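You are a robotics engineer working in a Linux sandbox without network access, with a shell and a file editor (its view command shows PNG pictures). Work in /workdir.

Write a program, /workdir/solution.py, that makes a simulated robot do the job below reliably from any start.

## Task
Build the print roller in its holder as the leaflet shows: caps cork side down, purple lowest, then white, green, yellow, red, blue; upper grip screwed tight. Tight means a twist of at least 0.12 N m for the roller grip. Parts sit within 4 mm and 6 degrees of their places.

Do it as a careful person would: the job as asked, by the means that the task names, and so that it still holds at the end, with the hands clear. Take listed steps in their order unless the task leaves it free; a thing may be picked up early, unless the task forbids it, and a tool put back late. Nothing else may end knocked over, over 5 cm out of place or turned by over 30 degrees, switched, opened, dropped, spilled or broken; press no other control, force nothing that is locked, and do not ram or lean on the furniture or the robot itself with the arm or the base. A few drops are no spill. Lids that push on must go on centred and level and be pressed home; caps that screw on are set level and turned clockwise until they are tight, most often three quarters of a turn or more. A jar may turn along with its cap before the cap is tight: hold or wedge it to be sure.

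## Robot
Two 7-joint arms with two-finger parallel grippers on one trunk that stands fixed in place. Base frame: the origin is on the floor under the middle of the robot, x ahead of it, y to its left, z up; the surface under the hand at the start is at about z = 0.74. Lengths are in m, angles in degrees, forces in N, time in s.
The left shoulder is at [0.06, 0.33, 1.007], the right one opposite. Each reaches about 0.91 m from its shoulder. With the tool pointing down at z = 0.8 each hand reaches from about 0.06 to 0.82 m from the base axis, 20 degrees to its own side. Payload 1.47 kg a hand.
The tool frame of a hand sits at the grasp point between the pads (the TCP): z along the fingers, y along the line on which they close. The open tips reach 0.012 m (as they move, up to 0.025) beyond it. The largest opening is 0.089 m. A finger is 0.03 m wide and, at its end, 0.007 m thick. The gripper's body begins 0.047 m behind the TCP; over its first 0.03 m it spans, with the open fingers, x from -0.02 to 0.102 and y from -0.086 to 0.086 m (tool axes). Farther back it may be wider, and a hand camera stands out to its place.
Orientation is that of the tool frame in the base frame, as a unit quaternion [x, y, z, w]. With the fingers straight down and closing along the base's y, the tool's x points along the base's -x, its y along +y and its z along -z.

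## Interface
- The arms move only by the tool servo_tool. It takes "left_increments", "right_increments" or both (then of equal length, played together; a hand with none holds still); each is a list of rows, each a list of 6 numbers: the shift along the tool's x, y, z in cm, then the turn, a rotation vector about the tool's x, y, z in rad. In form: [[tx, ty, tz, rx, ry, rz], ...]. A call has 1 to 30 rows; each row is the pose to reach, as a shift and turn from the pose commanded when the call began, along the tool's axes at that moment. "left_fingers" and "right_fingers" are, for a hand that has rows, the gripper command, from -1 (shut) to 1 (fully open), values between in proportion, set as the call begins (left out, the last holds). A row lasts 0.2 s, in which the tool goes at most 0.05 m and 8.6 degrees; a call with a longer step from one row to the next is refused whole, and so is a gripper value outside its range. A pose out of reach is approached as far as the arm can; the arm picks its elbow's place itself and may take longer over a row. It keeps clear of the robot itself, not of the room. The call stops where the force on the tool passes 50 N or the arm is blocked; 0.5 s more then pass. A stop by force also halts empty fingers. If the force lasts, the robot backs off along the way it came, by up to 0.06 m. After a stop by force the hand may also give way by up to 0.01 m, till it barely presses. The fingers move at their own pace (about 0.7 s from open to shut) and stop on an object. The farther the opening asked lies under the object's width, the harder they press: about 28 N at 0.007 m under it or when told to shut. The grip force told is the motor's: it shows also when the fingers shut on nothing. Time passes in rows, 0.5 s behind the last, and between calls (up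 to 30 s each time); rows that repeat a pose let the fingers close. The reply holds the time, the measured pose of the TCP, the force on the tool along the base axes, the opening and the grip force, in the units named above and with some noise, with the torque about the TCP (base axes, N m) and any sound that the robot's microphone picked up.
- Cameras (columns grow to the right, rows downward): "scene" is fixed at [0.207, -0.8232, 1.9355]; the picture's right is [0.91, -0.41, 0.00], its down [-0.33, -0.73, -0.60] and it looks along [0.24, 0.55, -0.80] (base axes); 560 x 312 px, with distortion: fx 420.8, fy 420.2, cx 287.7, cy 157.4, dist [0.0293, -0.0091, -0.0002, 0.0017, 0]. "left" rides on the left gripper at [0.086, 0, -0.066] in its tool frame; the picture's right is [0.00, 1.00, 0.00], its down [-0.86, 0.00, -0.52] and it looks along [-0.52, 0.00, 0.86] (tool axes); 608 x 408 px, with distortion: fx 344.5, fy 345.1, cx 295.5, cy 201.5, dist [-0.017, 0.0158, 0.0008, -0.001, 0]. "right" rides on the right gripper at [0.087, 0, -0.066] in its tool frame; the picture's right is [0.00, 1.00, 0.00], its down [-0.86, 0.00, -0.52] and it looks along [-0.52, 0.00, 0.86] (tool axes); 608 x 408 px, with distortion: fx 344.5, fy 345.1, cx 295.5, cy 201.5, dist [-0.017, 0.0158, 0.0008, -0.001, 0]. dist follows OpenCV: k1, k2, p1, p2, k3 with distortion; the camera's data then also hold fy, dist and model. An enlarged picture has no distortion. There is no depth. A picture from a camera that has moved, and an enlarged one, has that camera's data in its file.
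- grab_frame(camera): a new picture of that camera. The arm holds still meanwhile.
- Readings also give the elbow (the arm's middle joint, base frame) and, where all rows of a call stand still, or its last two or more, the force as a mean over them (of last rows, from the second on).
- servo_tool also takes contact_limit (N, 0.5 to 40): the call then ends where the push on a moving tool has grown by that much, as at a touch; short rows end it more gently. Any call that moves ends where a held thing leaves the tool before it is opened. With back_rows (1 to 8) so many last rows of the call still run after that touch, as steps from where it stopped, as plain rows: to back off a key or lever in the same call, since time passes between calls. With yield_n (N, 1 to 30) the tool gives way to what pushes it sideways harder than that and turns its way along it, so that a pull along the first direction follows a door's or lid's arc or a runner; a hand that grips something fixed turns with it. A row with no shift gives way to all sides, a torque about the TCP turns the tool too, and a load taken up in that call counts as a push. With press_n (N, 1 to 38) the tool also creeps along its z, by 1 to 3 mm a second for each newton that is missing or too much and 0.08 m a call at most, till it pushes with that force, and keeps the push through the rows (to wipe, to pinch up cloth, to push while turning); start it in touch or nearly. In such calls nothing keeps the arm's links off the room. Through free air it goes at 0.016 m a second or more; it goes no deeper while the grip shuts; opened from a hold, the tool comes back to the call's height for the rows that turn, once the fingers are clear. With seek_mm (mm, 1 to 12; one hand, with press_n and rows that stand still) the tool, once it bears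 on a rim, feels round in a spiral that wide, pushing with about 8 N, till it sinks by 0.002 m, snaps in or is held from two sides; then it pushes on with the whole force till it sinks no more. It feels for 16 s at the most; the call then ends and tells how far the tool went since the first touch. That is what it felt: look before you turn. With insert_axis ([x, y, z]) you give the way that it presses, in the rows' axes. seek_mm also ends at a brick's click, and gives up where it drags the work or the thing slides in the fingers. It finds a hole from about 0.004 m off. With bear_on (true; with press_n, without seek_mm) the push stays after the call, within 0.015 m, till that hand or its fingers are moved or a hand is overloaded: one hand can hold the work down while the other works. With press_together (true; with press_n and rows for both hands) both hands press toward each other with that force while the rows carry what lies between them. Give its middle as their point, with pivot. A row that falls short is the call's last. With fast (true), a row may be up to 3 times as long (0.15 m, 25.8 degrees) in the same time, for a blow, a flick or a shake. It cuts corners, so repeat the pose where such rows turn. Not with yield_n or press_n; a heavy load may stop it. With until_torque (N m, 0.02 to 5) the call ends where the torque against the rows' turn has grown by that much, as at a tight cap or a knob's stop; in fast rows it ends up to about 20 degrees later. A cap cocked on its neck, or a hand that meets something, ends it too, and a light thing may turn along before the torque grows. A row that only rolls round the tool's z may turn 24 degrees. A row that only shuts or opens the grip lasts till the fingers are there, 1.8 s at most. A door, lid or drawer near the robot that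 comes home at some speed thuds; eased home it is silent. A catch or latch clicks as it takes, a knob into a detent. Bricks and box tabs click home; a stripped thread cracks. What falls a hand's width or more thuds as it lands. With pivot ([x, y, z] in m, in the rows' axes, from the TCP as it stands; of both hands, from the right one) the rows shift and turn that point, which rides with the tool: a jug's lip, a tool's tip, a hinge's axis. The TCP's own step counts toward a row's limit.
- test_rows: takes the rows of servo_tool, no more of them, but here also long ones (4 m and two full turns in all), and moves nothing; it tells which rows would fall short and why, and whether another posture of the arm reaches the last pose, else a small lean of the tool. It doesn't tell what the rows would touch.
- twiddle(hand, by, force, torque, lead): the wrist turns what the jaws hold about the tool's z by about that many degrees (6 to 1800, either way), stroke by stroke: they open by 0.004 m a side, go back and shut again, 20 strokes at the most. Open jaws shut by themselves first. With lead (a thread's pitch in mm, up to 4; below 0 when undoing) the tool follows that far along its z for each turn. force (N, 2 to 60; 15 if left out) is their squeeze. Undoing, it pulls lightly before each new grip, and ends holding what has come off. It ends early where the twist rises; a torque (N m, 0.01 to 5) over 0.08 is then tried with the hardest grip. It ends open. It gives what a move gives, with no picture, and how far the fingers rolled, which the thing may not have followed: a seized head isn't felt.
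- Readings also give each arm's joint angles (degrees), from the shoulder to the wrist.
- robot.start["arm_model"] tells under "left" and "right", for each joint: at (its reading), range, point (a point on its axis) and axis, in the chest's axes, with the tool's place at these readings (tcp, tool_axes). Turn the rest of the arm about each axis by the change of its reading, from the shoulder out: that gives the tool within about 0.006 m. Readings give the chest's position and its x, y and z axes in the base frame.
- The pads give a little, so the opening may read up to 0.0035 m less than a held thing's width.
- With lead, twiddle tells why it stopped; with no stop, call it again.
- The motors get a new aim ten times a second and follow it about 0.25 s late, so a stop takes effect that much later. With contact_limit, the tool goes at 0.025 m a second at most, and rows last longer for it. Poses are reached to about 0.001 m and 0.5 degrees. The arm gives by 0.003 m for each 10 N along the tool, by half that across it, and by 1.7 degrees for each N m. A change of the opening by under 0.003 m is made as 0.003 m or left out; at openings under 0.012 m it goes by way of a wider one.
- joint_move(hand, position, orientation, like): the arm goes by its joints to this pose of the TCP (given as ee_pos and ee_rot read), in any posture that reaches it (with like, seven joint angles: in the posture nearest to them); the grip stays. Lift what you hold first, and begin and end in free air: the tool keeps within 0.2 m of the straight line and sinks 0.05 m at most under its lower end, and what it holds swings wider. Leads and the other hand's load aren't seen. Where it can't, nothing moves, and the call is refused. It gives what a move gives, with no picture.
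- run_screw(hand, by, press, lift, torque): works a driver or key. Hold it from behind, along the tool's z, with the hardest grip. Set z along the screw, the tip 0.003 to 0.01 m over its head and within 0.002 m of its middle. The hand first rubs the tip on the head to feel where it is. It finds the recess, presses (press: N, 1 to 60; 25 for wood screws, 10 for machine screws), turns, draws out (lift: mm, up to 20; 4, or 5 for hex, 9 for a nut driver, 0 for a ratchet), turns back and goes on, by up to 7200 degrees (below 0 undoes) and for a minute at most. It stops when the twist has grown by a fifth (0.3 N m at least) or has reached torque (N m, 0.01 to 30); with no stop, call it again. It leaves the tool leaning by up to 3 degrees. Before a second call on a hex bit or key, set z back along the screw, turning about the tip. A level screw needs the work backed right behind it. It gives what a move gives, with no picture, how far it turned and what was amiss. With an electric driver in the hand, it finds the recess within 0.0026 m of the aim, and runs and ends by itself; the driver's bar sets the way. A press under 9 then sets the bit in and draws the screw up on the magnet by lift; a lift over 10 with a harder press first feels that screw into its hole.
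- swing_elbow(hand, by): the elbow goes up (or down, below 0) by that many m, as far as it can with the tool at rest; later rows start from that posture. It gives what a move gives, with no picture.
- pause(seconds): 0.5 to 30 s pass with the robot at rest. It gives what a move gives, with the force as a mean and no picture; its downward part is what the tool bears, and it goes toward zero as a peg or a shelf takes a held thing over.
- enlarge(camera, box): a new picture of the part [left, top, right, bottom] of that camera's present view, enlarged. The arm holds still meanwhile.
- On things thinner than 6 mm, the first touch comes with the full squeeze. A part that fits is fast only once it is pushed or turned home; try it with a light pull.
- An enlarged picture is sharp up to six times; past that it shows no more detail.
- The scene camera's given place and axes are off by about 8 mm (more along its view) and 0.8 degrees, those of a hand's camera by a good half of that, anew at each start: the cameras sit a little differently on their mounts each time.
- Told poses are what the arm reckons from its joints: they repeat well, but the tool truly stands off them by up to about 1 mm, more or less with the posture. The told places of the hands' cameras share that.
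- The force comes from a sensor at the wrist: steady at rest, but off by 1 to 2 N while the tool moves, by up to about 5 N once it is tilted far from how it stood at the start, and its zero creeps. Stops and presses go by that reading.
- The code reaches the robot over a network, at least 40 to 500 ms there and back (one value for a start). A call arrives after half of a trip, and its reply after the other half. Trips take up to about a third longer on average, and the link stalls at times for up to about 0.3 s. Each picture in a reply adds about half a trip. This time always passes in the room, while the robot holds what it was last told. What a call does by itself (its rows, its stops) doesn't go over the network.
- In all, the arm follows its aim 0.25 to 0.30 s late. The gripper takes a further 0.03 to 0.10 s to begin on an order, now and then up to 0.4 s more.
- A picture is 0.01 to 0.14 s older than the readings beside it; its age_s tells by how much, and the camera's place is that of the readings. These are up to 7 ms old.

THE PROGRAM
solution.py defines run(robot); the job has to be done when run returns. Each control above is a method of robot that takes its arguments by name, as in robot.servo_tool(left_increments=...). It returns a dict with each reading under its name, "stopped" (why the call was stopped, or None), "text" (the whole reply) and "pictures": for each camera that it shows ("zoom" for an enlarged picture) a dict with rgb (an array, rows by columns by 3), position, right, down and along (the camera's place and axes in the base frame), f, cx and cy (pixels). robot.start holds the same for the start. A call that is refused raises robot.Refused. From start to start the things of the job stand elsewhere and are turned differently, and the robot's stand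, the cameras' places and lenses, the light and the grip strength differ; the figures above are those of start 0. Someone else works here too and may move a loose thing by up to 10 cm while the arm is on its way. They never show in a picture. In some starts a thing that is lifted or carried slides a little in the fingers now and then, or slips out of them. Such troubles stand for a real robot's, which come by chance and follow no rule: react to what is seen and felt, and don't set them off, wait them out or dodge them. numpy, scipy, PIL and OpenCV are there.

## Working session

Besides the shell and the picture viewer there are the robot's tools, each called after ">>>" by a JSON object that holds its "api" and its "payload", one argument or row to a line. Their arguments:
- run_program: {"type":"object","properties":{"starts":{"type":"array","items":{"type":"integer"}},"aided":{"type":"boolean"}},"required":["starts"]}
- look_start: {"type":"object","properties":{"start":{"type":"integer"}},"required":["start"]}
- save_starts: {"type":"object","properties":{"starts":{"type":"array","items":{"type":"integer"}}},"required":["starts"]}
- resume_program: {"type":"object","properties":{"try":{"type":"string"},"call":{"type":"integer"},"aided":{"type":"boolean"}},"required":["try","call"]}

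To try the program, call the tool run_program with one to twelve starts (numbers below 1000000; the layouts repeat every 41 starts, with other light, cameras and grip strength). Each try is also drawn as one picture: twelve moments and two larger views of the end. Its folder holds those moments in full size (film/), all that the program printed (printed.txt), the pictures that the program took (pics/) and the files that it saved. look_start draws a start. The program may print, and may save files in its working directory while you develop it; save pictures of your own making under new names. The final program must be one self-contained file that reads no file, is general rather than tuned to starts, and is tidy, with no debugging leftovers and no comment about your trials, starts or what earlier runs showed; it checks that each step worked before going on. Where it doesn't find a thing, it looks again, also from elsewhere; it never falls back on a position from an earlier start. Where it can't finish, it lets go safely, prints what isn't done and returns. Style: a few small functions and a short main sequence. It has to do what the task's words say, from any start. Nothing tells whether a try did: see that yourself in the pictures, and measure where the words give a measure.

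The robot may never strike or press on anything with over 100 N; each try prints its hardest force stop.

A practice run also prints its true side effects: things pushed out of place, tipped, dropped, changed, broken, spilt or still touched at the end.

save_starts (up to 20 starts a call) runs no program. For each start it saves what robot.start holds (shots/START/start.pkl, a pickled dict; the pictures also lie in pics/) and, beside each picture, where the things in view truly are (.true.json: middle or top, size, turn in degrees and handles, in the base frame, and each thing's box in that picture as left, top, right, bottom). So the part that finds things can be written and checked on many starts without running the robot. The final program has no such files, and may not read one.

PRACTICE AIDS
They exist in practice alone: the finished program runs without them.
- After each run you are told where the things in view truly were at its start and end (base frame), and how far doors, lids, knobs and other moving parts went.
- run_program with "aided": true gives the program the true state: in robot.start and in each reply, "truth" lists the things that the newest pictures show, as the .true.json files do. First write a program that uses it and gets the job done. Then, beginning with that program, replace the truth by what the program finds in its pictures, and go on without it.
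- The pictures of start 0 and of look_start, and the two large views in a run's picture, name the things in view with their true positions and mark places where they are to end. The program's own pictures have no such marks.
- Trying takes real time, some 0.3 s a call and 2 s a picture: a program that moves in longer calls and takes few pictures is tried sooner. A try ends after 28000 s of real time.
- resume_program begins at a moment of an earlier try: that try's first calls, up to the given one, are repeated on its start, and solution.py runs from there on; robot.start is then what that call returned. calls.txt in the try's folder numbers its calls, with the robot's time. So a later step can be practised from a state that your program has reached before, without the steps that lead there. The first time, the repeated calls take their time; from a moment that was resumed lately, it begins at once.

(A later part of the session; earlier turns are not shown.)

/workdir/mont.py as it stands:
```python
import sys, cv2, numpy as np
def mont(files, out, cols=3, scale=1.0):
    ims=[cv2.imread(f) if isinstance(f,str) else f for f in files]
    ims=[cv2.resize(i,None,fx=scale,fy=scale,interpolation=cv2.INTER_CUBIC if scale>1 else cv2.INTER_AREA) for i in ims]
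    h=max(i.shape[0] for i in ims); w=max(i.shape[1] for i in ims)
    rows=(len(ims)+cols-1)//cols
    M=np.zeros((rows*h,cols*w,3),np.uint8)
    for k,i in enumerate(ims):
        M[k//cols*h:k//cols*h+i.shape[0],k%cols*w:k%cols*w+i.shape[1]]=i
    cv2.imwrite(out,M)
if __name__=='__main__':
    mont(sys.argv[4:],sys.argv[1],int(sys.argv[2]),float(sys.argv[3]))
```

>>> {"api": "run_program", "payload": {
  "starts": [0,1,3,4,5,6,7,8],
  "aided": true
}}

```text
start 0: the program ran to its end; ended at 1312 s after 683 calls; force stops 0; side effects: none; picture: runs/022_start0/film.png
truly, at the start (base frame, m): roller axle middle [0.689, 0.174, 0.763], turned -172.0 degrees; roller core middle [0.74, -0.429, 0.804], turned -24.0 degrees; violet print cap middle [0.608, -0.146, 0.746], turned 178.0 degrees; cork ring middle [0.585, -0.209, 0.744], turned -7.0 degrees; white print cap middle [0.528, 0.395, 0.746], turned -57.0 degrees; cork ring middle [0.702, 0.414, 0.744], turned 147.0 degrees; green print cap middle [0.711, -0.215, 0.746], turned 104.0 degrees; cork ring middle [0.801, -0.308, 0.744], turned 147.0 degrees; yellow print cap middle [0.514, 0.152, 0.746], turned -117.0 degrees; cork ring middle [0.48, 0.249, 0.744], turned 12.0 degrees; red print cap middle [0.68, 0.29, 0.746], turned 93.0 degrees; cork ring middle [0.807, -0.41, 0.744], turned -110.0 degrees; blue print cap middle [0.537, -0.362, 0.746], turned 179.0 degrees; end disc middle [0.751, -0.023, 0.744], turned -7.0 degrees; roller grip middle [0.614, -0.44, 0.751], turned -76.0 degrees; axle rest middle [0.669, 0.171, 0.749], turned -82.0 degrees
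truly, at the end (base frame, m): roller axle middle [0.639, 0.005, 0.853], turned -34.0 degrees; roller core middle [0.639, 0.005, 0.882], turned 31.0 degrees; violet print cap middle [0.639, 0.005, 0.832], turned -148.0 degrees; cork ring middle [0.639, 0.005, 0.842], turned 2.0 degrees; white print cap middle [0.639, 0.006, 0.852], turned -89.0 degrees; cork ring middle [0.639, 0.006, 0.901], turned 116.0 degrees; green print cap middle [0.639, 0.006, 0.871], turned 91.0 degrees; cork ring middle [0.638, 0.006, 0.881], turned -176.0 degrees; yellow print cap middle [0.639, 0.005, 0.891], turned -150.0 degrees; cork ring middle [0.638, 0.005, 0.862], turned -2.0 degrees; red print cap middle [0.638, 0.006, 0.911], turned 90.0 degrees; blue print cap middle [0.638, 0.006, 0.931], turned -149.0 degrees; end disc middle [0.638, 0.006, 0.941], turned -30.0 degrees; roller grip middle [0.639, 0.005, 0.982], turned -54.0 degrees
he force on the tool changed by as much as was asked; the  []
set_down [604-610] t=1084 cpu=0.1 [ 580. -300.  751.]
   fit find_hole #614 share 0.75 [-0.3  0.1  0.2 -0.  -0.  -0.3]
   fit find_hole #614 share 0.23 [-0.   0.   0.1 -0.  -0.  -0. ]
find_hole [610-614] t=1091 cpu=0.3 -176.8510260777487
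plan_pick [614-614] t=1091 cpu=0.4 ('upper grip', None)
plan_pick [614-614] t=1091 cpu=0.0 ('upper grip', ('right', 'az 3 lean -25', array([  -8.4,   13.4,    9.5,  137.8,  -14.6,    4.1, -168.4])))
   fit pick #618 share 0.84 [-0.5 -0.1  1.3  0.1  0.   0.1]
pick [614-622] t=1107 cpu=0.4 (array([ 578.7, -301.3,  750.9]), 'opening 25.2')
   fit see_held #626 share 0.92 [ 0.2 -0.5 -0.9 -0.9  0.   0.2]
  ! 628 servo_tool stopped in row 9 (right hand): the force on the tool changed by as much as was asked; the  []
set_down [622-630] t=1134 cpu=0.1 [ 580.  -300.   775.1]
   fit find_hole #632 share 0.58 [ 0.1 -0.  -0.1  0.  -0.  -0.2]
   fit find_hole #632 share 0.00 [ 0. -0.  0.  0.  0.  0.]
find_hole [630-632] t=1136 cpu=0.1 -172.51403565819962
plan_pick [632-632] t=1136 cpu=0.0 ('upper grip', ('right', 'az 33 lean 0', array([  1.1,  16.3,   1.1, 119. ,  -0.4,  44.7, -30.7])))
   fit pick #635 share 0.93 [ 0.2  0.4  0.5  0.  -0.1  0. ]
pick [632-639] t=1147 cpu=0.1 (array([ 581. , -299.8,  775.6]), 'opening 22.0')
   fit see_held #641 share 0.87 [-0.7 -0.6  0.9 -0.5  1.1  0.1]
   fit see_base #641 share 0.51 [ 0.1  0.3  0.  -0.5  0.3  0. ]
line_up [639-651] t=1160 cpu=0.1 ('az 41 lean -2', array([ 29.8,  60.6,   1.1,  17.7,  -0.6, 103.6,  -9.6]), array([-2.5, -0.2,  1.6,  0.3, -0. ,  0. ]))
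lower [651-653] t=1162 cpu=0.0 (True, array([ 3.6, -0.3,  4.2]))
screw [654-656] t=1207 cpu=0.1 (False, array([638.7,   6.7, 995.3]), np.float64(-28.1))
   fit rise_of #660 share 0.91 [-0.6 -1.6  0.5  0.4 -0.1 -0.1]
rise_of [658-660] t=1212 cpu=0.1 ('upper grip', np.float64(3.5))
screw [664-666] t=1266 cpu=0.1 (False, array([638.8,   5.3, 991.9]), np.float64(-28.1))
  ! 667 twiddle the twist at the wrist rose to the torque asked for []
screw [666-668] t=1294 cpu=0.1 (True, array([638.2,   5.1, 990.7]), np.float64(2.5))
  ! 670 servo_tool stopped in row 3 (left hand): the torque grew by the amount asked; the commanded pose is n []
   fit rise_of #675 share 0.94 [ 0.1 -0.9 -2.8  0.1 -0.1  0.2]
rise_of [673-675] t=1303 cpu=0.1 ('upper grip', np.float64(0.7))
The upper grip bears a twist of 0.23 N m.
tighten [660-675] t=1303 cpu=0.4 
The roller is built and its upper grip is tight.

start 1: the program ran to its end; ended at 923 s after 429 calls; force stops 0; side effects: none; picture: runs/022_start1/film.png
truly, at the start (base frame, m): roller axle middle [0.621, 0.208, 0.763], turned -176.0 degrees; roller core middle [0.508, -0.223, 0.804], turned 17.0 degrees; violet print cap middle [0.489, -0.372, 0.746], turned 13.0 degrees; cork ring middle [0.708, 0.017, 0.744], turned 104.0 degrees; white print cap middle [0.565, 0.29, 0.746], turned -165.0 degrees; cork ring middle [0.754, 0.389, 0.744], turned 171.0 degrees; green print cap middle [0.734, -0.197, 0.746], turned -101.0 degrees; cork ring middle [0.743, -0.114, 0.744], turned 143.0 degrees; yellow print cap middle [0.498, 0.127, 0.746], turned 134.0 degrees; cork ring middle [0.737, 0.283, 0.744], turned 42.0 degrees; red print cap middle [0.691, 0.099, 0.746], turned -165.0 degrees; cork ring middle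 [0.61, -0.092, 0.744], turned 49.0 degrees; blue print cap middle [0.523, -0.043, 0.746], turned -113.0 degrees; end disc middle [0.646, 0.393, 0.744], turned 13.0 degrees; roller grip middle [0.647, -0.169, 0.751], turned -27.0 degrees; axle rest middle [0.601, 0.207, 0.749], turned -86.0 degrees
truly, at the end (base frame, m): roller axle middle [0.589, 0.055, 0.853], turned -34.0 degrees; violet print cap middle [0.589, 0.056, 0.832], turned 28.0 degrees; cork ring middle [0.589, 0.056, 0.842], turned 105.0 degrees; white print cap middle [0.589, 0.056, 0.852], turned 147.0 degrees; cork ring middle [0.589, 0.056, 0.921], turned 140.0 degrees; green print cap middle [0.589, 0.056, 0.871], turned -91.0 degrees; cork ring middle [0.589, 0.056, 0.881], turned 173.0 degrees; yellow print cap middle [0.589, 0.056, 0.891], turned 150.0 degrees; cork ring middle [0.589, 0.056, 0.901], turned 9.0 degrees; red print cap middle [0.589, 0.056, 0.911], turned -151.0 degrees; cork ring middle [0.589, 0.056, 0.862], turned 46.0 degrees; blue print cap middle [0.589, 0.056, 0.931], turned -92.0 degrees; end disc middle [0.589, 0.056, 0.941], turned -32.0 degrees; roller grip middle [0.589, 0.055, 0.982], turned -174.0 degrees; white bottle cap middle [0.559, -0.469, 0.746], turned 77.0 degrees; axle rest middle [0.601, 0.207, 0.749], turned -86.0 degrees
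358-366] t=671 cpu=0.2 [ 580.  -300.   775.1]
   fit find_hole #368 share 0.58 [-0.1 -0.1 -0.   0.   0.  -0.1]
   fit find_hole #368 share 0.00 [-0.  0.  0. -0. -0.  0.]
find_hole [366-368] t=674 cpu=0.1 -47.41559275027438
plan_pick [368-368] t=674 cpu=0.0 ('upper grip', ('right', 'az 33 lean 0', array([  1.1,  16.2,   1.1, 119.1,  -0.4,  44.7, -30.5])))
   fit pick #371 share 0.93 [ 0.4  0.3  0.4  0.  -0.1  0. ]
pick [368-375] t=686 cpu=0.1 (array([ 581. , -299.4,  775.4]), 'opening 22.1')
   fit see_held #377 share 0.89 [-1.9  0.5  1.1 -0.2  2.7 -1.1]
   fit see_base #377 share 0.46 [ 0.1 -0.   0.   0.1  0.2 -0. ]
line_up [375-379] t=691 cpu=0.1 ('az 40 lean -3', array([33.7, 49.4,  6.1, 37.5, -4.4, 96.1, -1.8]), array([ 0. ,  0.2, -0.4,  0.1,  0.2, -0.2]))
  ! 380 servo_tool stopped in row 6 (right hand): the force on the tool changed by as much as was asked; the  []
Arm.rock [380-381] t=695 cpu=0.0 
  ! 382 servo_tool stopped in row 1 (right hand): the force on the tool changed by as much as was asked; the  []
lower [379-383] t=697 cpu=0.0 (True, array([ 2.1, -2.1,  3.1]))
screw [384-386] t=767 cpu=0.1 (False, array([595.9,  59.4, 992.9]), np.float64(-20.2))
   fit rise_of #391 share 0.89 [-0.2 -1.   1.5 -0.2 -0.1 -1.5]
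rise_of [388-391] t=774 cpu=0.1 ('upper grip', np.float64(4.5))
screw [395-397] t=830 cpu=0.1 (False, array([589.4,  54.9, 993. ]), np.float64(-30.600000000000005))
  ! 398 twiddle the twist at the wrist rose to the torque asked for []
screw [397-399] t=866 cpu=0.1 (True, array([589.5,  55. , 992.2]), np.float64(-7.300000000000001))
  ! 401 servo_tool stopped in row 5 (left hand): the torque grew by the amount asked; the commanded pose is n []
   fit rise_of #406 share 0.86 [ 0.2  0.  -4.6 -0.  -0.   1.4]
rise_of [404-406] t=877 cpu=0.1 ('upper grip', np.float64(-0.1))
The upper grip bears a twist of 0.13 N m.
tighten [391-406] RAISED Trouble('the upper grip is not screwed tight')
Setback: the upper grip is not screwed tight.
  ! 414 twiddle the twist at the wrist rose to the torque asked for []
screw [413-415] t=903 cpu=0.0 (True, array([589.9,  54.7, 991.1]), np.float64(3.2))
  ! 417 servo_tool stopped in row 3 (left hand): the torque grew by the amount asked; the commanded pose is n []
   fit rise_of #422 share 0.87 [-0.3  0.2 -0.2 -0.   0.   0.1]
rise_of [420-422] t=913 cpu=0.1 ('upper grip', np.float64(-0.3))
The upper grip bears a twist of 0.17 N m.
tighten [410-422] t=913 cpu=0.2 
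The roller is built and its upper grip is tight.

start 3: the program ran to its end; ended at 994 s after 454 calls; force stops 0; side effects: none; picture: runs/022_start3/film.png
truly, at the start (base frame, m): roller axle middle [0.565, 0.143, 0.763], turned -169.0 degrees; roller core middle [0.635, -0.456, 0.804], turned -96.0 degrees; violet print cap middle [0.582, -0.191, 0.746], turned -120.0 degrees; cork ring middle [0.751, 0.011, 0.744], turned 23.0 degrees; white print cap middle [0.773, 0.289, 0.746], turned 31.0 degrees; cork ring middle [0.624, 0.289, 0.744], turned -159.0 degrees; green print cap middle [0.499, -0.169, 0.746], turned 95.0 degrees; cork ring middle [0.638, -0.39, 0.744], turned 99.0 degrees; yellow print cap middle [0.493, 0.01, 0.746], turned -131.0 degrees; cork ring middle [0.462, 0.279, 0.744], turned -24.0 degrees; red print cap middle [0.698, 0.241, 0.746], turned -130.0 degrees; cork ring middle [0.71, -0.119, 0.744], turned 29.0 degrees; blue print cap middle [0.66, 0.046, 0.746], turned 15.0 degrees; end disc middle [0.87, 0.284, 0.744], turned 143.0 degrees; roller grip middle [0.518, -0.288, 0.751], turned -122.0 degrees; axle rest middle [0.545, 0.139, 0.749], turned -79.0 degrees
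truly, at the end (base frame, m): roller axle middle [0.589, -0.045, 0.853], turned -34.0 degrees; roller core middle [0.589, -0.045, 0.882], turned -94.0 degrees; violet print cap middle [0.589, -0.045, 0.832], turned -94.0 degrees; cork ring middle [0.589, -0.045, 0.862], turned 37.0 degrees; white print cap middle [0.589, -0.045, 0.852], turned -34.0 degrees; cork ring middle [0.589, -0.045, 0.881], turned 152.0 degrees; green print cap middle [0.589, -0.045, 0.871], turned 87.0 degrees; yellow print cap middle [0.589, -0.045, 0.891], turned -154.0 degrees; cork ring middle [0.589, -0.045, 0.901], turned -54.0 degrees; red print cap middle [0.589, -0.045, 0.911], turned -154.0 degrees; cork ring middle [0.589, -0.045, 0.842], turned 39.0 degrees; blue print cap middle [0.589, -0.045, 0.931], turned 27.0 degrees; end disc middle [0.589, -0.045, 0.941], turned 87.0 degrees; roller grip middle [0.589, -0.045, 0.982], turned -135.0 degrees; axle rest middle [0.545, 0.139, 0.749], turned -79.0 degrees
rip', ('right', 'az -27 lean 0', array([  4.1,  16.3,   0.3, 118.9,  -0.1,  44.8,  31.2])))
   fit pick #380 share 0.93 [ 0.5 -0.1  0.5 -0.  -0.1  0.1]
pick [377-384] t=772 cpu=0.1 (array([ 581.5, -299.9,  775.8]), 'opening 22.1')
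   fit see_held #386 share 0.82 [ 0.2  0.2 -0.5  0.2  0.1 -0.1]
   fit see_base #386 share 0.62 [ 0.1  0.2  0.  -0.3  0.3  0. ]
line_up [384-388] t=776 cpu=0.1 ('az 19 lean -1', array([23.8, 26.6,  6.7, 75.5, -3.5, 78.8, 10.4]), array([-0.2, -0.1, -0.5,  0. , -0. , -0.2]))
lower [388-390] t=780 cpu=0.0 (True, array([-0.8, -0.7,  5.9]))
screw [391-393] t=812 cpu=0.1 (False, array([589. , -42.8, 994.5]), np.float64(-8.1))
   fit rise_of #397 share 0.92 [ 0.  -1.5  0.9  0.3 -0.2 -2. ]
rise_of [395-397] t=818 cpu=0.1 ('upper grip', np.float64(3.9))
screw [400-402] t=871 cpu=0.1 (False, array([589.5, -44.8, 992.8]), np.float64(-9.4))
  ! 403 twiddle the twist at the wrist rose to the torque asked for []
screw [402-404] t=898 cpu=0.1 (True, array([588.7, -43.9, 992.1]), np.float64(27.9))
  ! 406 servo_tool stopped in row 5 (right hand): the torque grew by the amount asked; the commanded pose is  []
   fit rise_of #411 share 0.95 [-0.3  0.1 -3.1  0.  -0.  -0.5]
rise_of [409-411] t=909 cpu=0.1 ('upper grip', np.float64(0.8))
The upper grip bears a twist of 0.12 N m.
tighten [397-411] RAISED Trouble('the upper grip is not screwed tight')
Setback: the upper grip is not screwed tight.
  ! 419 twiddle the twist at the wrist rose to the torque asked for []
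screw [418-420] t=936 cpu=0.0 (True, array([588.6, -43.9, 991.9]), np.float64(17.3))
  ! 422 servo_tool stopped in row 3 (right hand): the torque grew by the amount asked; the commanded pose is  []
   fit rise_of #427 share 0.96 [ 0.   0.2 -0.2  0.   0.   0. ]
rise_of [425-427] t=946 cpu=0.1 ('upper grip', np.float64(0.5))
The upper grip bears a twist of 0.13 N m.
tighten [415-427] RAISED Trouble('the upper grip is not screwed tight')
Setback: the upper grip is not screwed tight.
  ! 435 twiddle the twist at the wrist rose to the torque asked for []
screw [434-436] t=973 cpu=0.0 (True, array([588.6, -44. , 992.4]), np.float64(17.1))
  ! 438 servo_tool stopped in row 3 (right hand): the torque grew by the amount asked; the commanded pose is  []
   fit rise_of #443 share 0.97 [-0.2  0.  -0.  -0.   0.   0. ]
rise_of [441-443] t=983 cpu=0.1 ('upper grip', np.float64(0.5))
The upper grip bears a twist of 0.15 N m.
tighten [431-443] t=983 cpu=0.2 
The roller is built and its upper grip is tight.

start 4: the program ran to its end; ended at 839 s after 390 calls; force stops 0; side effects: none; picture: runs/022_start4/film.png
truly, at the start (base frame, m): roller axle middle [0.687, 0.164, 0.763], turned -179.0 degrees; roller core middle [0.594, -0.357, 0.804], turned 35.0 degrees; violet print cap middle [0.758, -0.325, 0.746], turned 13.0 degrees; cork ring middle [0.652, -0.207, 0.744], turned 145.0 degrees; white print cap middle [0.743, 0.002, 0.746], turned 78.0 degrees; cork ring middle [0.808, 0.355, 0.744], turned 112.0 degrees; green print cap middle [0.458, 0.013, 0.746], turned -167.0 degrees; cork ring middle [0.685, -0.094, 0.744], turned -161.0 degrees; yellow print cap middle [0.712, 0.235, 0.746], turned 13.0 degrees; cork ring middle [0.506, 0.237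, 0.744], turned -26.0 degrees; red print cap middle [0.737, 0.092, 0.746], turned 136.0 degrees; cork ring middle [0.568, 0.1, 0.744], turned -62.0 degrees; blue print cap middle [0.543, -0.02, 0.746], turned 15.0 degrees; end disc middle [0.708, 0.32, 0.744], turned 140.0 degrees; roller grip middle [0.592, -0.273, 0.751], turned -85.0 degrees; axle rest middle [0.667, 0.164, 0.749], turned -89.0 degrees
truly, at the end (base frame, m): roller axle middle [0.639, 0.005, 0.853], turned -34.0 degrees; violet print cap middle [0.639, 0.005, 0.832], turned 21.0 degrees; white print cap middle [0.639, 0.005, 0.852], turned 140.0 degrees; green print cap middle [0.639, 0.005, 0.871], turned -159.0 degrees; cork ring middle [0.64, 0.005, 0.842], turned -162.0 degrees; yellow print cap middle [0.639, 0.005, 0.891], turned 21.0 degrees; cork ring middle [0.639, 0.005, 0.901], turned -56.0 degrees; red print cap middle [0.639, 0.005, 0.911], turned 140.0 degrees; cork ring middle [0.639, 0.005, 0.862], turned -91.0 degrees; blue print cap middle [0.639, 0.005, 0.931], turned 23.0 degrees; end disc middle [0.639, 0.005, 0.941], turned 81.0 degrees; roller grip middle [0.639, 0.005, 0.982], turned 165.0 degrees
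  fit rise_of #324 share 0.98 [-0.  -0.9 -2.1 -0.2 -0.4  0.1]
rise_of [322-324] t=618 cpu=0.1 ('end disc', np.float64(-2.1))
== upper grip at call 324
   fit find_hole #327 share 0.95 [ 0.   0.3  0.5 -0.2  0.   0.2]
   fit find_hole #327 share 1.00 [ 0.  0.  0.  0. -0.  0.]
find_hole [324-327] t=625 cpu=0.1 -84.72761845344998
plan_pick [327-327] t=625 cpu=0.1 ('upper grip', None)
plan_pick [327-327] t=625 cpu=1.1 ('upper grip', ('right', 'az 95 lean -25', array([ -3.7,  25.6,   1.6, 108.8,  30.6,  53.3,  62.3])))
   fit pick #332 share 0.97 [-0.2  0.1  0.2  0.1 -0.  -0.1]
pick [327-336] t=640 cpu=0.2 (array([ 592.5, -273.8,  750.9]), 'opening 25.3')
   fit see_held #342 share 0.90 [ 0.4  0.3  0.2  0.1 -0.1 -0.2]
  ! 344 servo_tool stopped in row 9 (right hand): the force on the tool changed by as much as was asked; the  []
set_down [336-346] t=670 cpu=0.2 [ 580.  -300.   775.1]
   fit find_hole #348 share 0.58 [ 0.   0.  -0.1  0.   0.  -0.2]
   fit find_hole #348 share 0.00 [-0. -0. -0. -0. -0. -0.]
find_hole [346-348] t=672 cpu=0.1 -62.393896766543264
plan_pick [348-348] t=672 cpu=0.0 ('upper grip', ('right', 'az 33 lean 0', array([  1.1,  16.3,   1.1, 118.9,  -0.5,  44.8, -30.8])))
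   fit pick #351 share 0.89 [ 0.4  0.1 -0.  -0.1 -0.  -0.1]
pick [348-355] t=685 cpu=0.1 (array([ 581.4, -299.8,  775. ]), 'opening 22.1')
   fit see_held #357 share 0.89 [ 0.2  0.2 -0.3  0.3 -0.2 -0.2]
   fit see_base #357 share 0.45 [ 0.2  0.1  0.  -0.2  0.4 -0. ]
line_up [355-359] t=690 cpu=0.1 ('az 18 lean -0', array([28. , 49.6,  5.6, 37.9, -4.3, 92.9, 12.7]), array([ 0.2,  0. ,  0.3,  0.1, -0.2, -0.1]))
lower [359-361] t=694 cpu=0.0 (True, array([ 0.2, -0.1,  6. ]))
screw [362-364] t=727 cpu=0.1 (False, array([639.3,   4.9, 994.8]), np.float64(-6.4))
   fit rise_of #368 share 0.87 [-0.4 -0.3  0.9  0.1 -0.3 -1.3]
rise_of [366-368] t=732 cpu=0.1 ('upper grip', np.float64(3.9))
screw [372-374] t=792 cpu=0.1 (False, array([640.2,   5.7, 992.8]), np.float64(9.8))
  ! 375 twiddle the twist at the wrist rose to the torque asked for []
screw [374-376] t=818 cpu=0.1 (True, array([640.7,   5.6, 992.5]), np.float64(-18.4))
  ! 378 servo_tool stopped in row 3 (left hand): the torque grew by the amount asked; the commanded pose is n []
   fit rise_of #383 share 0.92 [ 0.8 -1.1 -4.5  0.1  0.  -0.8]
rise_of [381-383] t=828 cpu=0.1 ('upper grip', np.float64(-0.6))
The upper grip bears a twist of 0.21 N m.
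tighten [368-383] t=828 cpu=0.4 
The roller is built and its upper grip is tight.

start 5: the program ran to its end; ended at 851 s after 440 calls; force stops 0; side effects: none; picture: runs/022_start5/film.png
truly, at the start (base frame, m): roller axle middle [0.61, 0.193, 0.763], turned 175.0 degrees; roller core middle [0.75, 0.054, 0.804], turned 167.0 degrees; violet print cap middle [0.657, -0.274, 0.746], turned -55.0 degrees; cork ring middle [0.747, -0.334, 0.744], turned 52.0 degrees; white print cap middle [0.717, 0.127, 0.746], turned -87.0 degrees; cork ring middle [0.857, 0.31, 0.744], turned 73.0 degrees; green print cap middle [0.497, -0.066, 0.746], turned -74.0 degrees; cork ring middle [0.639, -0.363, 0.744], turned 105.0 degrees; yellow print cap middle [0.459, 0.102, 0.746], turned 104.0 degrees; cork ring middle [0.46, 0.199, 0.744], turned 33.0 degrees; red print cap middle [0.466, 0.317, 0.746], turned -94.0 degrees; cork ring middle [0.571, -0.079, 0.744], turned -21.0 degrees; blue print cap middle [0.739, -0.021, 0.746], turned -49.0 degrees; end disc middle [0.684, 0.459, 0.744], turned -92.0 degrees; roller grip middle [0.536, -0.17, 0.751], turned 174.0 degrees; axle rest middle [0.591, 0.195, 0.749], turned -95.0 degrees
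truly, at the end (base frame, m): roller axle middle [0.589, 0.055, 0.853], turned -34.0 degrees; roller core middle [0.589, 0.055, 0.882], turned -149.0 degrees; violet print cap middle [0.589, 0.055, 0.832], turned -29.0 degrees; cork ring middle [0.589, 0.056, 0.921], turned 92.0 degrees; white print cap middle [0.589, 0.055, 0.852], turned -90.0 degrees; cork ring middle [0.588, 0.056, 0.881], turned 103.0 degrees; green print cap middle [0.589, 0.055, 0.871], turned -90.0 degrees; cork ring middle [0.589, 0.056, 0.901], turned 135.0 degrees; yellow print cap middle [0.589, 0.055, 0.891], turned 90.0 degrees; red print cap middle [0.588, 0.055, 0.911], turned -150.0 degrees; blue print cap middle [0.589, 0.055, 0.931], turned -28.0 degrees; end disc middle [0.588, 0.055, 0.941], turned -150.0 degrees; roller grip middle [0.589, 0.055, 0.982], turned -174.0 degrees; white bottle cap middle [0.559, -0.469, 0.746], turned 77.0 degrees; axle rest middle [0.591, 0.195, 0.749], turned -95.0 degrees; violet bottle cap middle [0.531, -0.534, 0.746], turned -21.0 degrees
r(0.589,0.195|0.87) upper (0.567,-0.104|0.71) foot [ 790. -620.] [810. 270.] wall 0.620
== upper grip at call 371
   fit find_hole #374 share 0.74 [-0.2  0.2  0.4 -0.1 -0.1 -0.2]
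   fit find_hole #374 share 0.10 [-0.  -0.   0.1 -0.  -0.   0. ]
find_hole [371-374] t=663 cpu=0.2 139.97921774005675
plan_pick [374-374] t=663 cpu=0.2 ('upper grip', None)
plan_pick [374-374] t=663 cpu=0.1 ('upper grip', ('left', 'az -40 lean -25', array([  27.4,   35.7,   13.8,  102.2,  -21.2,   18.9, -164.4])))
   fit pick #380 share 0.92 [-0.4  0.5  1.2  0.   0.   0.1]
pick [374-384] t=682 cpu=0.3 (array([ 564.3, -105.8,  750.3]), 'opening 25.6')
   fit see_held #389 share 0.97 [-1.4  0.3 -1.2 -0.   0.1 -0.2]
  ! 391 servo_tool stopped in row 9 (left hand): the force on the tool changed by as much as was asked; the c []
set_down [384-393] t=699 cpu=0.4 [580.  300.  775.1]
   fit find_hole #395 share 0.58 [ 0.1 -0.1 -0.2  0.  -0.   0.2]
   fit find_hole #395 share 0.00 [-0.  0. -0. -0. -0. -0.]
find_hole [393-395] t=702 cpu=0.1 -111.65338414853993
plan_pick [395-395] t=702 cpu=0.0 ('upper grip', ('left', 'az -33 lean 0', array([  1.1,  16.1,   1.1, 119.3,  -0.5,  44.6, -30.7])))
   fit pick #398 share 0.94 [ 0.3 -0.1  0.5 -0.  -0.   0.2]
pick [395-402] t=712 cpu=0.1 (array([580.7, 299.9, 775.1]), 'opening 22.1')
   fit see_held #404 share 0.81 [-1.5  0.4  0.8  0.2  2.  -0.3]
   fit see_base #404 share 0.58 [ 0.3 -0.1  0.   0.2  0.6 -0. ]
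line_up [402-406] t=717 cpu=0.1 ('az -21 lean -3', array([23.1, 27.8,  5.7, 73.3, -2.1, 81.5,  8.3]), array([ 0.2,  0.3,  0.1, -0. ,  0. , -0.1]))
lower [406-408] t=720 cpu=0.0 (True, array([-0.7,  0.5,  3.7]))
screw [409-411] t=750 cpu=0.1 (False, array([594.3,  55.3, 994.4]), np.float64(-29.500000000000004))
   fit rise_of #416 share 0.93 [-1.2 -0.4  0.4 -0.1 -0.4 -0.2]
rise_of [413-416] t=756 cpu=0.2 ('upper grip', np.float64(3.4))
screw [419-421] t=807 cpu=0.1 (False, array([588. ,  54.1, 992.5]), np.float64(-29.399999999999995))
  ! 422 twiddle the twist at the wrist rose to the torque asked for []
screw [421-423] t=834 cpu=0.1 (True, array([587.9,  55.6, 992.5]), np.float64(1.3))
  ! 425 servo_tool stopped in row 3 (left hand): the torque grew by the amount asked; the commanded pose is n []
   fit rise_of #430 share 0.92 [-0.3 -0.3 -3.5 -0.  -0.   0. ]
rise_of [428-430] t=842 cpu=0.1 ('upper grip', np.float64(-0.1))
The upper grip bears a twist of 0.26 N m.
tighten [416-430] t=842 cpu=0.4 
The roller is built and its upper grip is tight.

start 6: the program ran to its end; ended at 889 s after 414 calls; force stops 0; side effects: none; picture: runs/022_start6/film.png
truly, at the start (base frame, m): roller axle middle [0.618, 0.215, 0.763], turned -174.0 degrees; roller core middle [0.461, 0.13, 0.804], turned -89.0 degrees; violet print cap middle [0.697, -0.054, 0.746], turned 21.0 degrees; cork ring middle [0.468, 0.2, 0.744], turned -171.0 degrees; white print cap middle [0.42, 0.303, 0.746], turned 60.0 degrees; cork ring middle [0.725, 0.13, 0.744], turned -86.0 degrees; green print cap middle [0.684, -0.188, 0.746], turned -106.0 degrees; cork ring middle [0.63, -0.302, 0.744], turned 114.0 degrees; yellow print cap middle [0.462, 0.011, 0.746], turned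 -144.0 degrees; cork ring middle [0.703, 0.038, 0.744], turned 1.0 degrees; red print cap middle [0.737, 0.327, 0.746], turned -44.0 degrees; cork ring middle [0.724, -0.126, 0.744], turned -157.0 degrees; blue print cap middle [0.725, -0.298, 0.746], turned -123.0 degrees; end disc middle [0.658, 0.118, 0.744], turned -105.0 degrees; roller grip middle [0.513, -0.071, 0.751], turned -90.0 degrees; axle rest middle [0.599, 0.213, 0.749], turned -84.0 degrees
truly, at the end (base frame, m): roller axle middle [0.589, 0.055, 0.853], turned 27.0 degrees; roller core middle [0.589, 0.055, 0.882], turned -29.0 degrees; violet print cap middle [0.589, 0.055, 0.832], turned 30.0 degrees; cork ring middle [0.588, 0.055, 0.881], turned 168.0 degrees; white print cap middle [0.589, 0.055, 0.852], turned 30.0 degrees; cork ring middle [0.588, 0.055, 0.862], turned -108.0 degrees; green print cap middle [0.588, 0.055, 0.871], turned -91.0 degrees; cork ring middle [0.589, 0.056, 0.921], turned 153.0 degrees; yellow print cap middle [0.588, 0.055, 0.891], turned -150.0 degrees; cork ring middle [0.588, 0.056, 0.842], turned -9.0 degrees; red print cap middle [0.588, 0.055, 0.911], turned -91.0 degrees; cork ring middle [0.588, 0.056, 0.901], turned -124.0 degrees; blue print cap middle [0.588, 0.055, 0.931], turned -90.0 degrees; end disc middle [0.588, 0.055, 0.941], turned -30.0 degrees; roller grip middle [0.589, 0.055, 0.982], turned -174.0 degrees; white bottle cap middle [0.559, -0.469, 0.746], turned 77.0 degrees
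f #343 share 0.93 [ 0.9  0.3 -1.3  0.1  0.   4.8]
rise_of [341-343] t=666 cpu=0.1 ('end disc', np.float64(-1.3))
== upper grip at call 343
   fit find_hole #346 share 0.73 [-0.  -0.1 -0.4 -0.3  0.   0. ]
   fit find_hole #346 share 0.00 [ 0. -0. -0. -0. -0.  0.]
find_hole [343-346] t=672 cpu=0.2 -90.49501276189193
plan_pick [346-346] t=672 cpu=0.2 ('upper grip', None)
plan_pick [346-346] t=672 cpu=0.8 ('upper grip', ('right', 'az 90 lean -25', array([ 16.8,  17.5,   7.5, 123.8,  38.3,  34.3,  83.2])))
   fit pick #349 share 0.93 [-0.  -0.   0.5  0.4 -0.   0.1]
pick [346-353] t=689 cpu=0.2 (array([514.3, -71.9, 750. ]), 'opening 25.2')
   fit see_held #359 share 0.92 [ 0.4  0.   0.   0.3  0.1 -0.1]
  ! 361 servo_tool stopped in row 8 (right hand): the force on the tool changed by as much as was asked; the  []
set_down [353-363] t=717 cpu=0.2 [ 580.  -300.   775.1]
   fit find_hole #365 share 0.58 [ 0.1  0.2 -0.2  0.   0.   0.2]
   fit find_hole #365 share 0.00 [ 0. -0. -0.  0.  0. -0.]
find_hole [363-365] t=720 cpu=0.1 -30.630193689660157
plan_pick [365-365] t=720 cpu=0.0 ('upper grip', ('right', 'az 33 lean 0', array([  1.2,  16.2,   1.1, 119.1,  -0.5,  44.7, -30.7])))
   fit pick #368 share 0.90 [-0.  -0.1 -0.4 -0.  -0.1 -0. ]
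pick [365-372] t=732 cpu=0.1 (array([ 580.2, -298.5,  774.5]), 'opening 22.0')
   fit see_held #374 share 0.77 [-0.1 -0.2  0.4  0.2 -0.1 -0.2]
   fit see_base #374 share 0.66 [ 0.3  0.4  0.  -0.7  0.5 -0. ]
line_up [372-380] t=743 cpu=0.1 ('az 38 lean -1', array([33. , 43.9,  6.7, 47.7, -4.7, 89.4, -1.1]), array([-0.3, -0.1,  0.4,  0.1,  0.1, -0.1]))
lower [380-382] t=746 cpu=0.0 (True, array([-0.2, -0.6,  4.6]))
screw [383-385] t=780 cpu=0.1 (False, array([591. ,  57.1, 993.9]), np.float64(-19.3))
   fit rise_of #390 share 0.92 [-0.3 -0.5  0.6  0.8 -0.4  0. ]
rise_of [387-390] t=787 cpu=0.2 ('upper grip', np.float64(3.6))
screw [394-396] t=841 cpu=0.1 (False, array([591. ,  56.8, 992. ]), np.float64(-30.199999999999996))
  ! 397 twiddle the twist at the wrist rose to the torque asked for []
screw [396-398] t=869 cpu=0.1 (True, array([591.6,  55.6, 992.5]), np.float64(1.6))
  ! 400 servo_tool stopped in row 3 (left hand): the torque grew by the amount asked; the commanded pose is n []
   fit rise_of #405 share 0.95 [-0.5 -2.3 -3.6 -0.  -0.   1. ]
rise_of [403-405] t=879 cpu=0.1 ('upper grip', np.float64(-0.0))
The upper grip bears a twist of 0.22 N m.
tighten [390-405] t=879 cpu=0.4 
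The roller is built and its upper grip is tight.

start 7: the program ran to its end; ended at 863 s after 462 calls; force stops 0; side effects: none; picture: runs/022_start7/film.png
truly, at the start (base frame, m): roller axle middle [0.632, 0.083, 0.763], turned 161.0 degrees; roller core middle [0.71, -0.091, 0.804], turned -116.0 degrees; violet print cap middle [0.612, -0.415, 0.746], turned 113.0 degrees; cork ring middle [0.677, -0.03, 0.744], turned 105.0 degrees; white print cap middle [0.448, 0.355, 0.746], turned -155.0 degrees; cork ring middle [0.447, 0.136, 0.744], turned 163.0 degrees; green print cap middle [0.528, -0.297, 0.746], turned -127.0 degrees; cork ring middle [0.529, -0.163, 0.744], turned 92.0 degrees; yellow print cap middle [0.868, 0.259, 0.746], turned -143.0 degrees; cork ring middle [0.711, 0.297, 0.744], turned 14.0 degrees; red print cap middle [0.71, 0.192, 0.746], turned 85.0 degrees; cork ring middle [0.489, 0.076, 0.744], turned 166.0 degrees; blue print cap middle [0.623, -0.212, 0.746], turned -165.0 degrees; end disc middle [0.494, 0.262, 0.744], turned 175.0 degrees; roller grip middle [0.632, -0.296, 0.751], turned 108.0 degrees; axle rest middle [0.613, 0.089, 0.749], turned -109.0 degrees
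truly, at the end (base frame, m): roller axle middle [0.589, -0.045, 0.853], turned -30.0 degrees; roller core middle [0.589, -0.044, 0.882], turned -151.0 degrees; violet print cap middle [0.589, -0.045, 0.832], turned 150.0 degrees; cork ring middle [0.589, -0.044, 0.842], turned 47.0 degrees; white print cap middle [0.448, 0.355, 0.746], turned -155.0 degrees; cork ring middle [0.447, 0.136, 0.744], turned 163.0 degrees; green print cap middle [0.528, -0.297, 0.746], turned -127.0 degrees; cork ring middle [0.529, -0.163, 0.744], turned 92.0 degrees; yellow print cap middle [0.868, 0.259, 0.746], turned -143.0 degrees; cork ring middle [0.711, 0.297, 0.744], turned 14.0 degrees; red print cap middle [0.71, 0.192, 0.746], turned 85.0 degrees; cork ring middle [0.489, 0.076, 0.744], turned 166.0 degrees; blue print cap middle [0.623, -0.212, 0.746], turned -165.0 degrees; end disc middle [0.494, 0.262, 0.744], turned 175.0 degrees; roller grip middle [0.632, -0.296, 0.751], turned 108.0 degrees
(forearm on something outside); the comm []
pick [393-400] RAISED Trouble('the fingers touched something beside the white cap')
Setback: the fingers touched something beside the white cap.
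   fit rise_of #407 share 0.53 [-2.1 -0.2 -5.8 -0.3 -0.8  1.2]
rise_of [404-407] t=757 cpu=0.1 ('white cap', np.float64(-5.8))
Bench.survey [407-421] t=776 cpu=10.7 axle r(0.611,0.090|0.91) white (0.447,0.357|0.67) green (0.526,-0.297|0.81) yellow(0.868,0.258|0.54) red ca(0.709,0.191|0.84) blue c(0.622,-0.213|0.83) cork r(0.710,0.298|0.91) cork r(0.529,-0.162|0.80) cork r(0.488,0.077|0.80) cork r(0.626,-0.275|0.29) end di(0.493,0.263|0.63) upper (0.632,-0.299|0.59) foot [ 740. -240.] [750. 270.] wall 0.520
== white cap at call 421
plan_pick [421-421] t=776 cpu=0.1 ('white cap', ('left', 'az -0 lean 40', array([  43.4,  -13.4,  -55.4,  155. , -169. ,    6.5,  153.4])))
   fit pick #425 share 0.83 [-0.  -0.   0.   0.  -0.  -1.5]
  ! 427 servo_tool stopped in row 8 (left hand): the arm was blocked; the commanded pose is now the measured  []
pick [421-428] RAISED Trouble('the fingers touched something beside the white cap')
Setback: the fingers touched something beside the white cap.
   fit rise_of #435 share 0.55 [-2.2 -0.7 -5.  -0.2 -0.6 -1.7]
rise_of [432-435] t=810 cpu=0.1 ('white cap', np.float64(-5.0))
Bench.survey [435-449] t=830 cpu=10.6 axle r(0.611,0.090|0.87) white (0.447,0.357|0.76) green (0.526,-0.297|0.81) yellow(0.868,0.259|0.57) red ca(0.710,0.192|0.84) blue c(0.622,-0.213|0.81) cork r(0.710,0.298|0.92) cork r(0.529,-0.162|0.80) cork r(0.488,0.078|0.79) cork r(0.622,-0.279|0.23) end di(0.493,0.263|0.61) upper (0.634,-0.309|0.28) foot [ 740. -240.] [750. 270.] wall 0.520
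== white cap at call 449
plan_pick [449-449] t=830 cpu=0.1 ('white cap', ('left', 'az -0 lean 40', array([  43.4,  -13.3,  -55.4,  155. , -169. ,    6.5,  153.5])))
   fit pick #453 share 0.94 [-0.1  0.  -0.   0.   0.  -1.1]
  ! 455 servo_tool stopped in row 8 (left hand): the arm was blocked (forearm on something outside); the comm []
pick [449-456] RAISED Trouble('the fingers touched something beside the white cap')
Setback: the fingers touched something beside the white cap.
Not done: putting the white cap on, putting the cork ring on, putting the green cap on, putting the cork ring on, putting the yellow cap on, putting the cork ring on, putting the red cap on, putting the cork ring on, putting the blue cap on, putting the end disc on, putting the upper grip on, tightening the upper grip.

start 8: the program ran to its end; ended at 1999 s after 1285 calls; force stops 0; side effects: none; picture: runs/022_start8/film.png
truly, at the start (base frame, m): roller axle middle [0.635, 0.305, 0.763], turned 179.0 degrees; roller core middle [0.673, -0.105, 0.804], turned -66.0 degrees; violet print cap middle [0.697, 0.154, 0.746], turned -1.0 degrees; cork ring middle [0.699, 0.027, 0.744], turned 89.0 degrees; white print cap middle [0.488, 0.328, 0.746], turned 151.0 degrees; cork ring middle [0.48, 0.25, 0.744], turned 25.0 degrees; green print cap middle [0.529, -0.175, 0.746], turned 157.0 degrees; cork ring middle [0.533, -0.032, 0.744], turned -117.0 degrees; yellow print cap middle [0.856, 0.517, 0.746], turned 54.0 degrees; cork ring middle [0.725, 0.218, 0.744], turned -132.0 degrees; red print cap middle [0.63, 0.432, 0.746], turned -91.0 degrees; cork ring middle [0.73, -0.156, 0.744], turned 175.0 degrees; blue print cap middle [0.61, 0.042, 0.746],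 turned -123.0 degrees; end disc middle [0.691, 0.5, 0.744], turned 67.0 degrees; roller grip middle [0.674, -0.266, 0.751], turned 51.0 degrees; axle rest middle [0.616, 0.305, 0.749], turned -91.0 degrees
truly, at the end (base frame, m): roller axle middle [0.589, 0.155, 0.853], turned -32.0 degrees; roller core middle [0.589, 0.155, 0.882], turned -40.0 degrees; violet print cap middle [0.589, 0.155, 0.832], turned 21.0 degrees; white print cap middle [0.589, 0.155, 0.852], turned 141.0 degrees; green print cap middle [0.589, 0.155, 0.871], turned -159.0 degrees; yellow print cap middle [0.589, 0.155, 0.891], turned 19.0 degrees; red print cap middle [0.589, 0.155, 0.911], turned -101.0 degrees; blue print cap middle [0.589, 0.155, 0.931], turned -100.0 degrees; end disc middle [0.589, 0.155, 0.941], turned 20.0 degrees; roller grip middle [0.58, -0.3, 0.775], turned -149.0 degrees; white bottle cap middle [0.559, -0.369, 0.746], turned 77.0 degrees; violet bottle cap middle [0.531, -0.434, 0.746], turned -21.0 degrees; axle rest middle [0.616, 0.305, 0.749], turned -91.0 degrees; yellow bottle cap middle [0.594, -0.435, 0.746], turned -99.0 degrees; white bottle cap middle [0.623, -0.37, 0.746], turned -132.0 degrees
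ol changed by as much as was asked; the  []
set_down [1226-1232] t=1928 cpu=0.1 [ 580.  -300.   775.1]
   fit find_hole #1234 share 0.58 [ 0.   0.  -0.1  0.   0.  -0.2]
   fit find_hole #1234 share 0.00 [ 0.  0.  0. -0.  0.  0.]
find_hole [1232-1234] t=1930 cpu=0.1 -72.09904285758468
plan_pick [1234-1234] t=1930 cpu=0.8 ('upper grip', None)
plan_pick [1234-1234] t=1930 cpu=0.0 ('upper grip', ('right', 'az 2 lean 0', array([  2.6,  15.7,   0.7, 119.8,  -0.3,  44.5,   1.4])))
   fit pick #1237 share 0.92 [ 0.4  0.1  0.1 -0.  -0.1  0.2]
pick [1234-1241] t=1940 cpu=0.1 (array([ 580.7, -299.9,  775.3]), 'opening 21.8')
   fit see_held #1243 share 0.93 [-0.9  0.3  0.7  0.5  1.2 -0.2]
  ! 1245 servo_tool stopped in row 9 (right hand): the force on the tool changed by as much as was asked; the  []
set_down [1241-1247] t=1949 cpu=0.1 [ 580.  -300.   775.1]
   fit find_hole #1249 share 0.58 [ 0.1  0.1 -0.2  0.   0.  -0.4]
   fit find_hole #1249 share 0.00 [ 0.   0.1 -0.  -0.   0.  -0. ]
find_hole [1247-1249] t=1950 cpu=0.1 -45.79094100755449
plan_pick [1249-1249] t=1950 cpu=0.8 ('upper grip', None)
plan_pick [1249-1249] t=1950 cpu=0.0 ('upper grip', ('right', 'az 3 lean 0', array([  2.7,  15.7,   0.7, 119.8,  -0.3,  44.5,   0.9])))
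   fit pick #1252 share 0.93 [ 0.2  0.1  0.3 -0.  -0.1  0.1]
pick [1249-1256] t=1961 cpu=0.1 (array([ 580.7, -299.5,  775.2]), 'opening 21.8')
   fit see_held #1258 share 0.89 [-1.2  0.4  0.6 -0.2  1.5 -0.8]
  ! 1260 servo_tool stopped in row 9 (right hand): the force on the tool changed by as much as was asked; the  []
set_down [1256-1262] t=1969 cpu=0.1 [ 580.  -300.   775.1]
   fit find_hole #1264 share 0.58 [-0.  -0.1 -0.2  0.  -0.  -0.5]
   fit find_hole #1264 share 0.00 [ 0.   0.1 -0.  -0.   0.  -0. ]
find_hole [1262-1264] t=1971 cpu=0.1 -100.9901002973707
plan_pick [1264-1264] t=1971 cpu=0.9 ('upper grip', None)
plan_pick [1264-1264] t=1971 cpu=0.0 ('upper grip', ('right', 'az 3 lean 0', array([  2.6,  15.7,   0.7, 119.9,  -0.3,  44.4,   0.1])))
   fit pick #1267 share 0.87 [ 0.2  0.2  0.3 -0.  -0.1  0.1]
pick [1264-1271] t=1982 cpu=0.2 (array([ 580.5, -299.9,  775.1]), 'opening 21.8')
   fit see_held #1273 share 0.90 [-1.3  0.3  0.6  0.2  1.7 -0.5]
  ! 1275 servo_tool stopped in row 9 (right hand): the force on the tool changed by as much as was asked; the  []
set_down [1271-1277] t=1990 cpu=0.1 [ 580.  -300.   775.1]
Setback: the hands have no way to the upper grip.
Not done: putting the upper grip on, tightening the upper grip.
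```

```bash
cd /workdir && for s in 0 1 3 4 5 6 7 8; do echo "--- $s"; grep -h "RAISED\|thud\|heard\|blocked" runs/022_start$s/printed.txt | cut -c1-150 | uniq -c -f3 | head -12; done; python3 mont.py v/a.png 3 0.7 runs/022_start1/fit_377.jpg runs/022_start5/fit_404.jpg runs/022_start7/fit_407.jpg
```

```text
--- 0
      1 pick [262-266] RAISED Trouble('the cork ring is not where it was')
      8 find_hole [346-348] RAISED Trouble('the upper grip is not where it was')
      1   ! 568 twiddle the grip shut on nothing ['heard: thud']
--- 1
      1 tighten [391-406] RAISED Trouble('the upper grip is not screwed tight')
--- 3
      2 tighten [397-411] RAISED Trouble('the upper grip is not screwed tight')
--- 4
--- 5
      1 pick [347-351] RAISED Trouble('the upper grip is not where it was')
--- 6
--- 7
      1   ! 147 servo_tool stopped in row 8 (left hand): the arm was blocked (forearm on something outside); the comm []
      1 pick [141-148] RAISED Trouble('the fingers touched something beside the white cap')
      1   ! 175 servo_tool stopped in row 8 (left hand): the arm was blocked (forearm on something outside); the comm []
      1 pick [169-176] RAISED Trouble('the fingers touched something beside the white cap')
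      1   ! 203 servo_tool stopped in row 7 (left hand): the arm was blocked (forearm on something outside); the comm []
      1 pick [197-204] RAISED Trouble('the fingers touched something beside the white cap')
      1   ! 231 servo_tool stopped in row 7 (left hand): the arm was blocked (forearm on something outside); the comm []
      1 pick [225-232] RAISED Trouble('the fingers touched something beside the white cap')
      1   ! 259 servo_tool stopped in row 8 (left hand): the arm was blocked (forearm on something outside); the comm []
      1 pick [253-260] RAISED Trouble('the fingers touched something beside the white cap')
      1   ! 287 servo_tool stopped in row 8 (left hand): the arm was blocked (forearm on something outside); the comm []
      1 pick [281-288] RAISED Trouble('the fingers touched something beside the white cap')
--- 8
```

View /workdir/v/a.png

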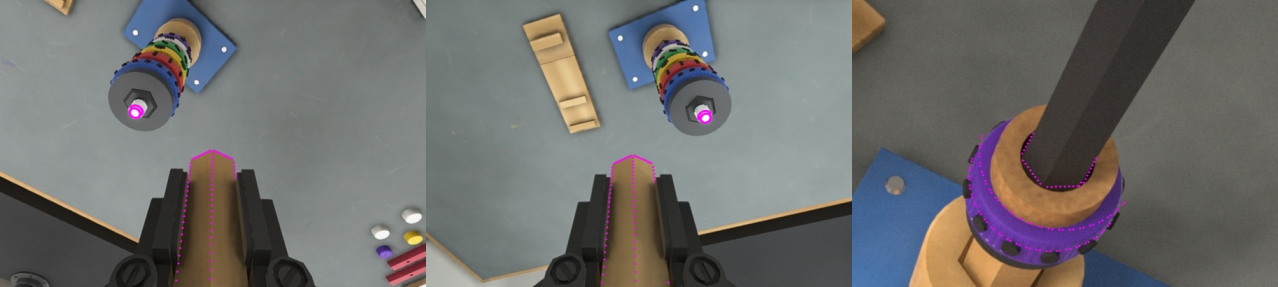

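```bash
cd /workdir && R=runs/022_start0; grep -n "find_hole #\|upper (" $R/printed.txt | cut -c1-170 | head -12; awk '/pick \[5[45][0-9]-/,/Setback/' $R/printed.txt | cut -c1-200 | tail -22; python3 mont.py v/a.png 3 0.7 $R/fit_348.jpg $R/fit_5[4-7]*.jpg; ls $R/fit_5[4-7]*.jpg
```

```text
3:Bench.survey [33-47] t=80 cpu=18.0 axle r(0.665,0.169|0.63) axle(0.687,0.174|0.58) core(0.741,-0.429|0.68) purple(0.608,-0.147|0.85) white (0.528,0.395|0.67) green (0.7
123:Bench.survey [273-286] t=513 cpu=12.3 axle r(0.669,0.171|0.75) blue c(0.536,-0.362|0.79) cork r(0.756,-0.443|0.69) end di(0.751,-0.022|0.77) upper (0.607,-0.418|0.64)
155:   fit find_hole #348 share 0.18 [-0.2 -0.3  0.   0.   0.  -1.7]
160:Bench.survey [355-368] t=641 cpu=9.2 axle r(0.668,0.171|0.77) upper (0.607,-0.418|0.61) foot [ 820. -660.] [850. 290.] wall 0.570
162:   fit find_hole #370 share 0.18 [-0.  -0.2  0.   0.   0.  -1.9]
167:Bench.survey [377-390] t=678 cpu=9.0 axle r(0.669,0.171|0.80) upper (0.607,-0.418|0.60) foot [ 820. -660.] [850. 290.] wall 0.570
169:   fit find_hole #392 share 0.24 [-0.1 -0.1  0.  -0.  -0.  -3.5]
174:Bench.survey [399-412] t=716 cpu=9.2 axle r(0.669,0.172|0.75) upper (0.607,-0.418|0.62) foot [ 820. -660.] [850. 290.] wall 0.570
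176:   fit find_hole #414 share 0.20 [ 0.1 -0.  -0.   0.   0.  -3.4]
181:Bench.survey [421-434] t=755 cpu=9.4 axle r(0.669,0.170|0.79) upper (0.606,-0.418|0.60) foot [ 820. -660.] [850. 290.] wall 0.570
183:   fit find_hole #436 share 0.22 [ 0.1 -0.2  0.  -0.   0.  -2.5]
188:Bench.survey [443-456] t=790 cpu=10.3 axle r(0.669,0.173|0.79) upper (0.607,-0.418|0.60) foot [ 820. -660.] [850. 290.] wall 0.570
plan_pick [543-543] t=955 cpu=0.0 ('upper grip', ('right', 'az -27 lean 0', array([  4.2,  16.2,   0.3, 119.1,  -0.1,  44.7,  31.1])))
   fit pick #546 share 0.94 [ 0.2 -0.3  0.6 -0.1  0.   0.2]
pick [543-550] t=965 cpu=0.2 (array([ 581.3, -299.7,  775.5]), 'opening 22.0')
   fit see_held #552 share 0.89 [-0.3 -0.6  0.9 -0.4  1.4  0.4]
   fit see_base #552 share 0.48 [ 0.1  0.3  0.  -0.5  0.1 -0. ]
line_up [550-562] t=979 cpu=0.2 ('az 41 lean -2', array([ 29.6,  57.3,   3.1,  23.6,  -2.9, 101. ,  -9. ]), array([-2.1, -0.2,  0.4, -0.1,  0.2,  0.2]))
  ! 563 servo_tool stopped in row 6 (right hand): the force on the tool changed by as much as was asked; the  []
Arm.rock [563-564] t=982 cpu=0.0 
  ! 566 servo_tool stopped in row 2 (right hand): the force on the tool changed by as much as was asked; the  []
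lower [562-566] t=985 cpu=0.0 (True, array([ 1.7, -0.2,  2.4]))
  ! 568 twiddle the grip shut on nothing ['heard: thud']
screw [567-569] t=1010 cpu=0.0 (False, array([637.2,   5.2, 997.5]), np.float64(-11.6))
   fit rise_of #573 share 0.31 [-0.1 -3.6 -0.5  0.7 -0.7  5.5]
rise_of [571-573] t=1015 cpu=0.1 ('upper grip', None)
Setback: the upper grip is not in its place.
runs/022_start0/fit_543.jpg
runs/022_start0/fit_546.jpg
runs/022_start0/fit_552.jpg
runs/022_start0/fit_573.jpg
runs/022_start0/fit_579.jpg
```

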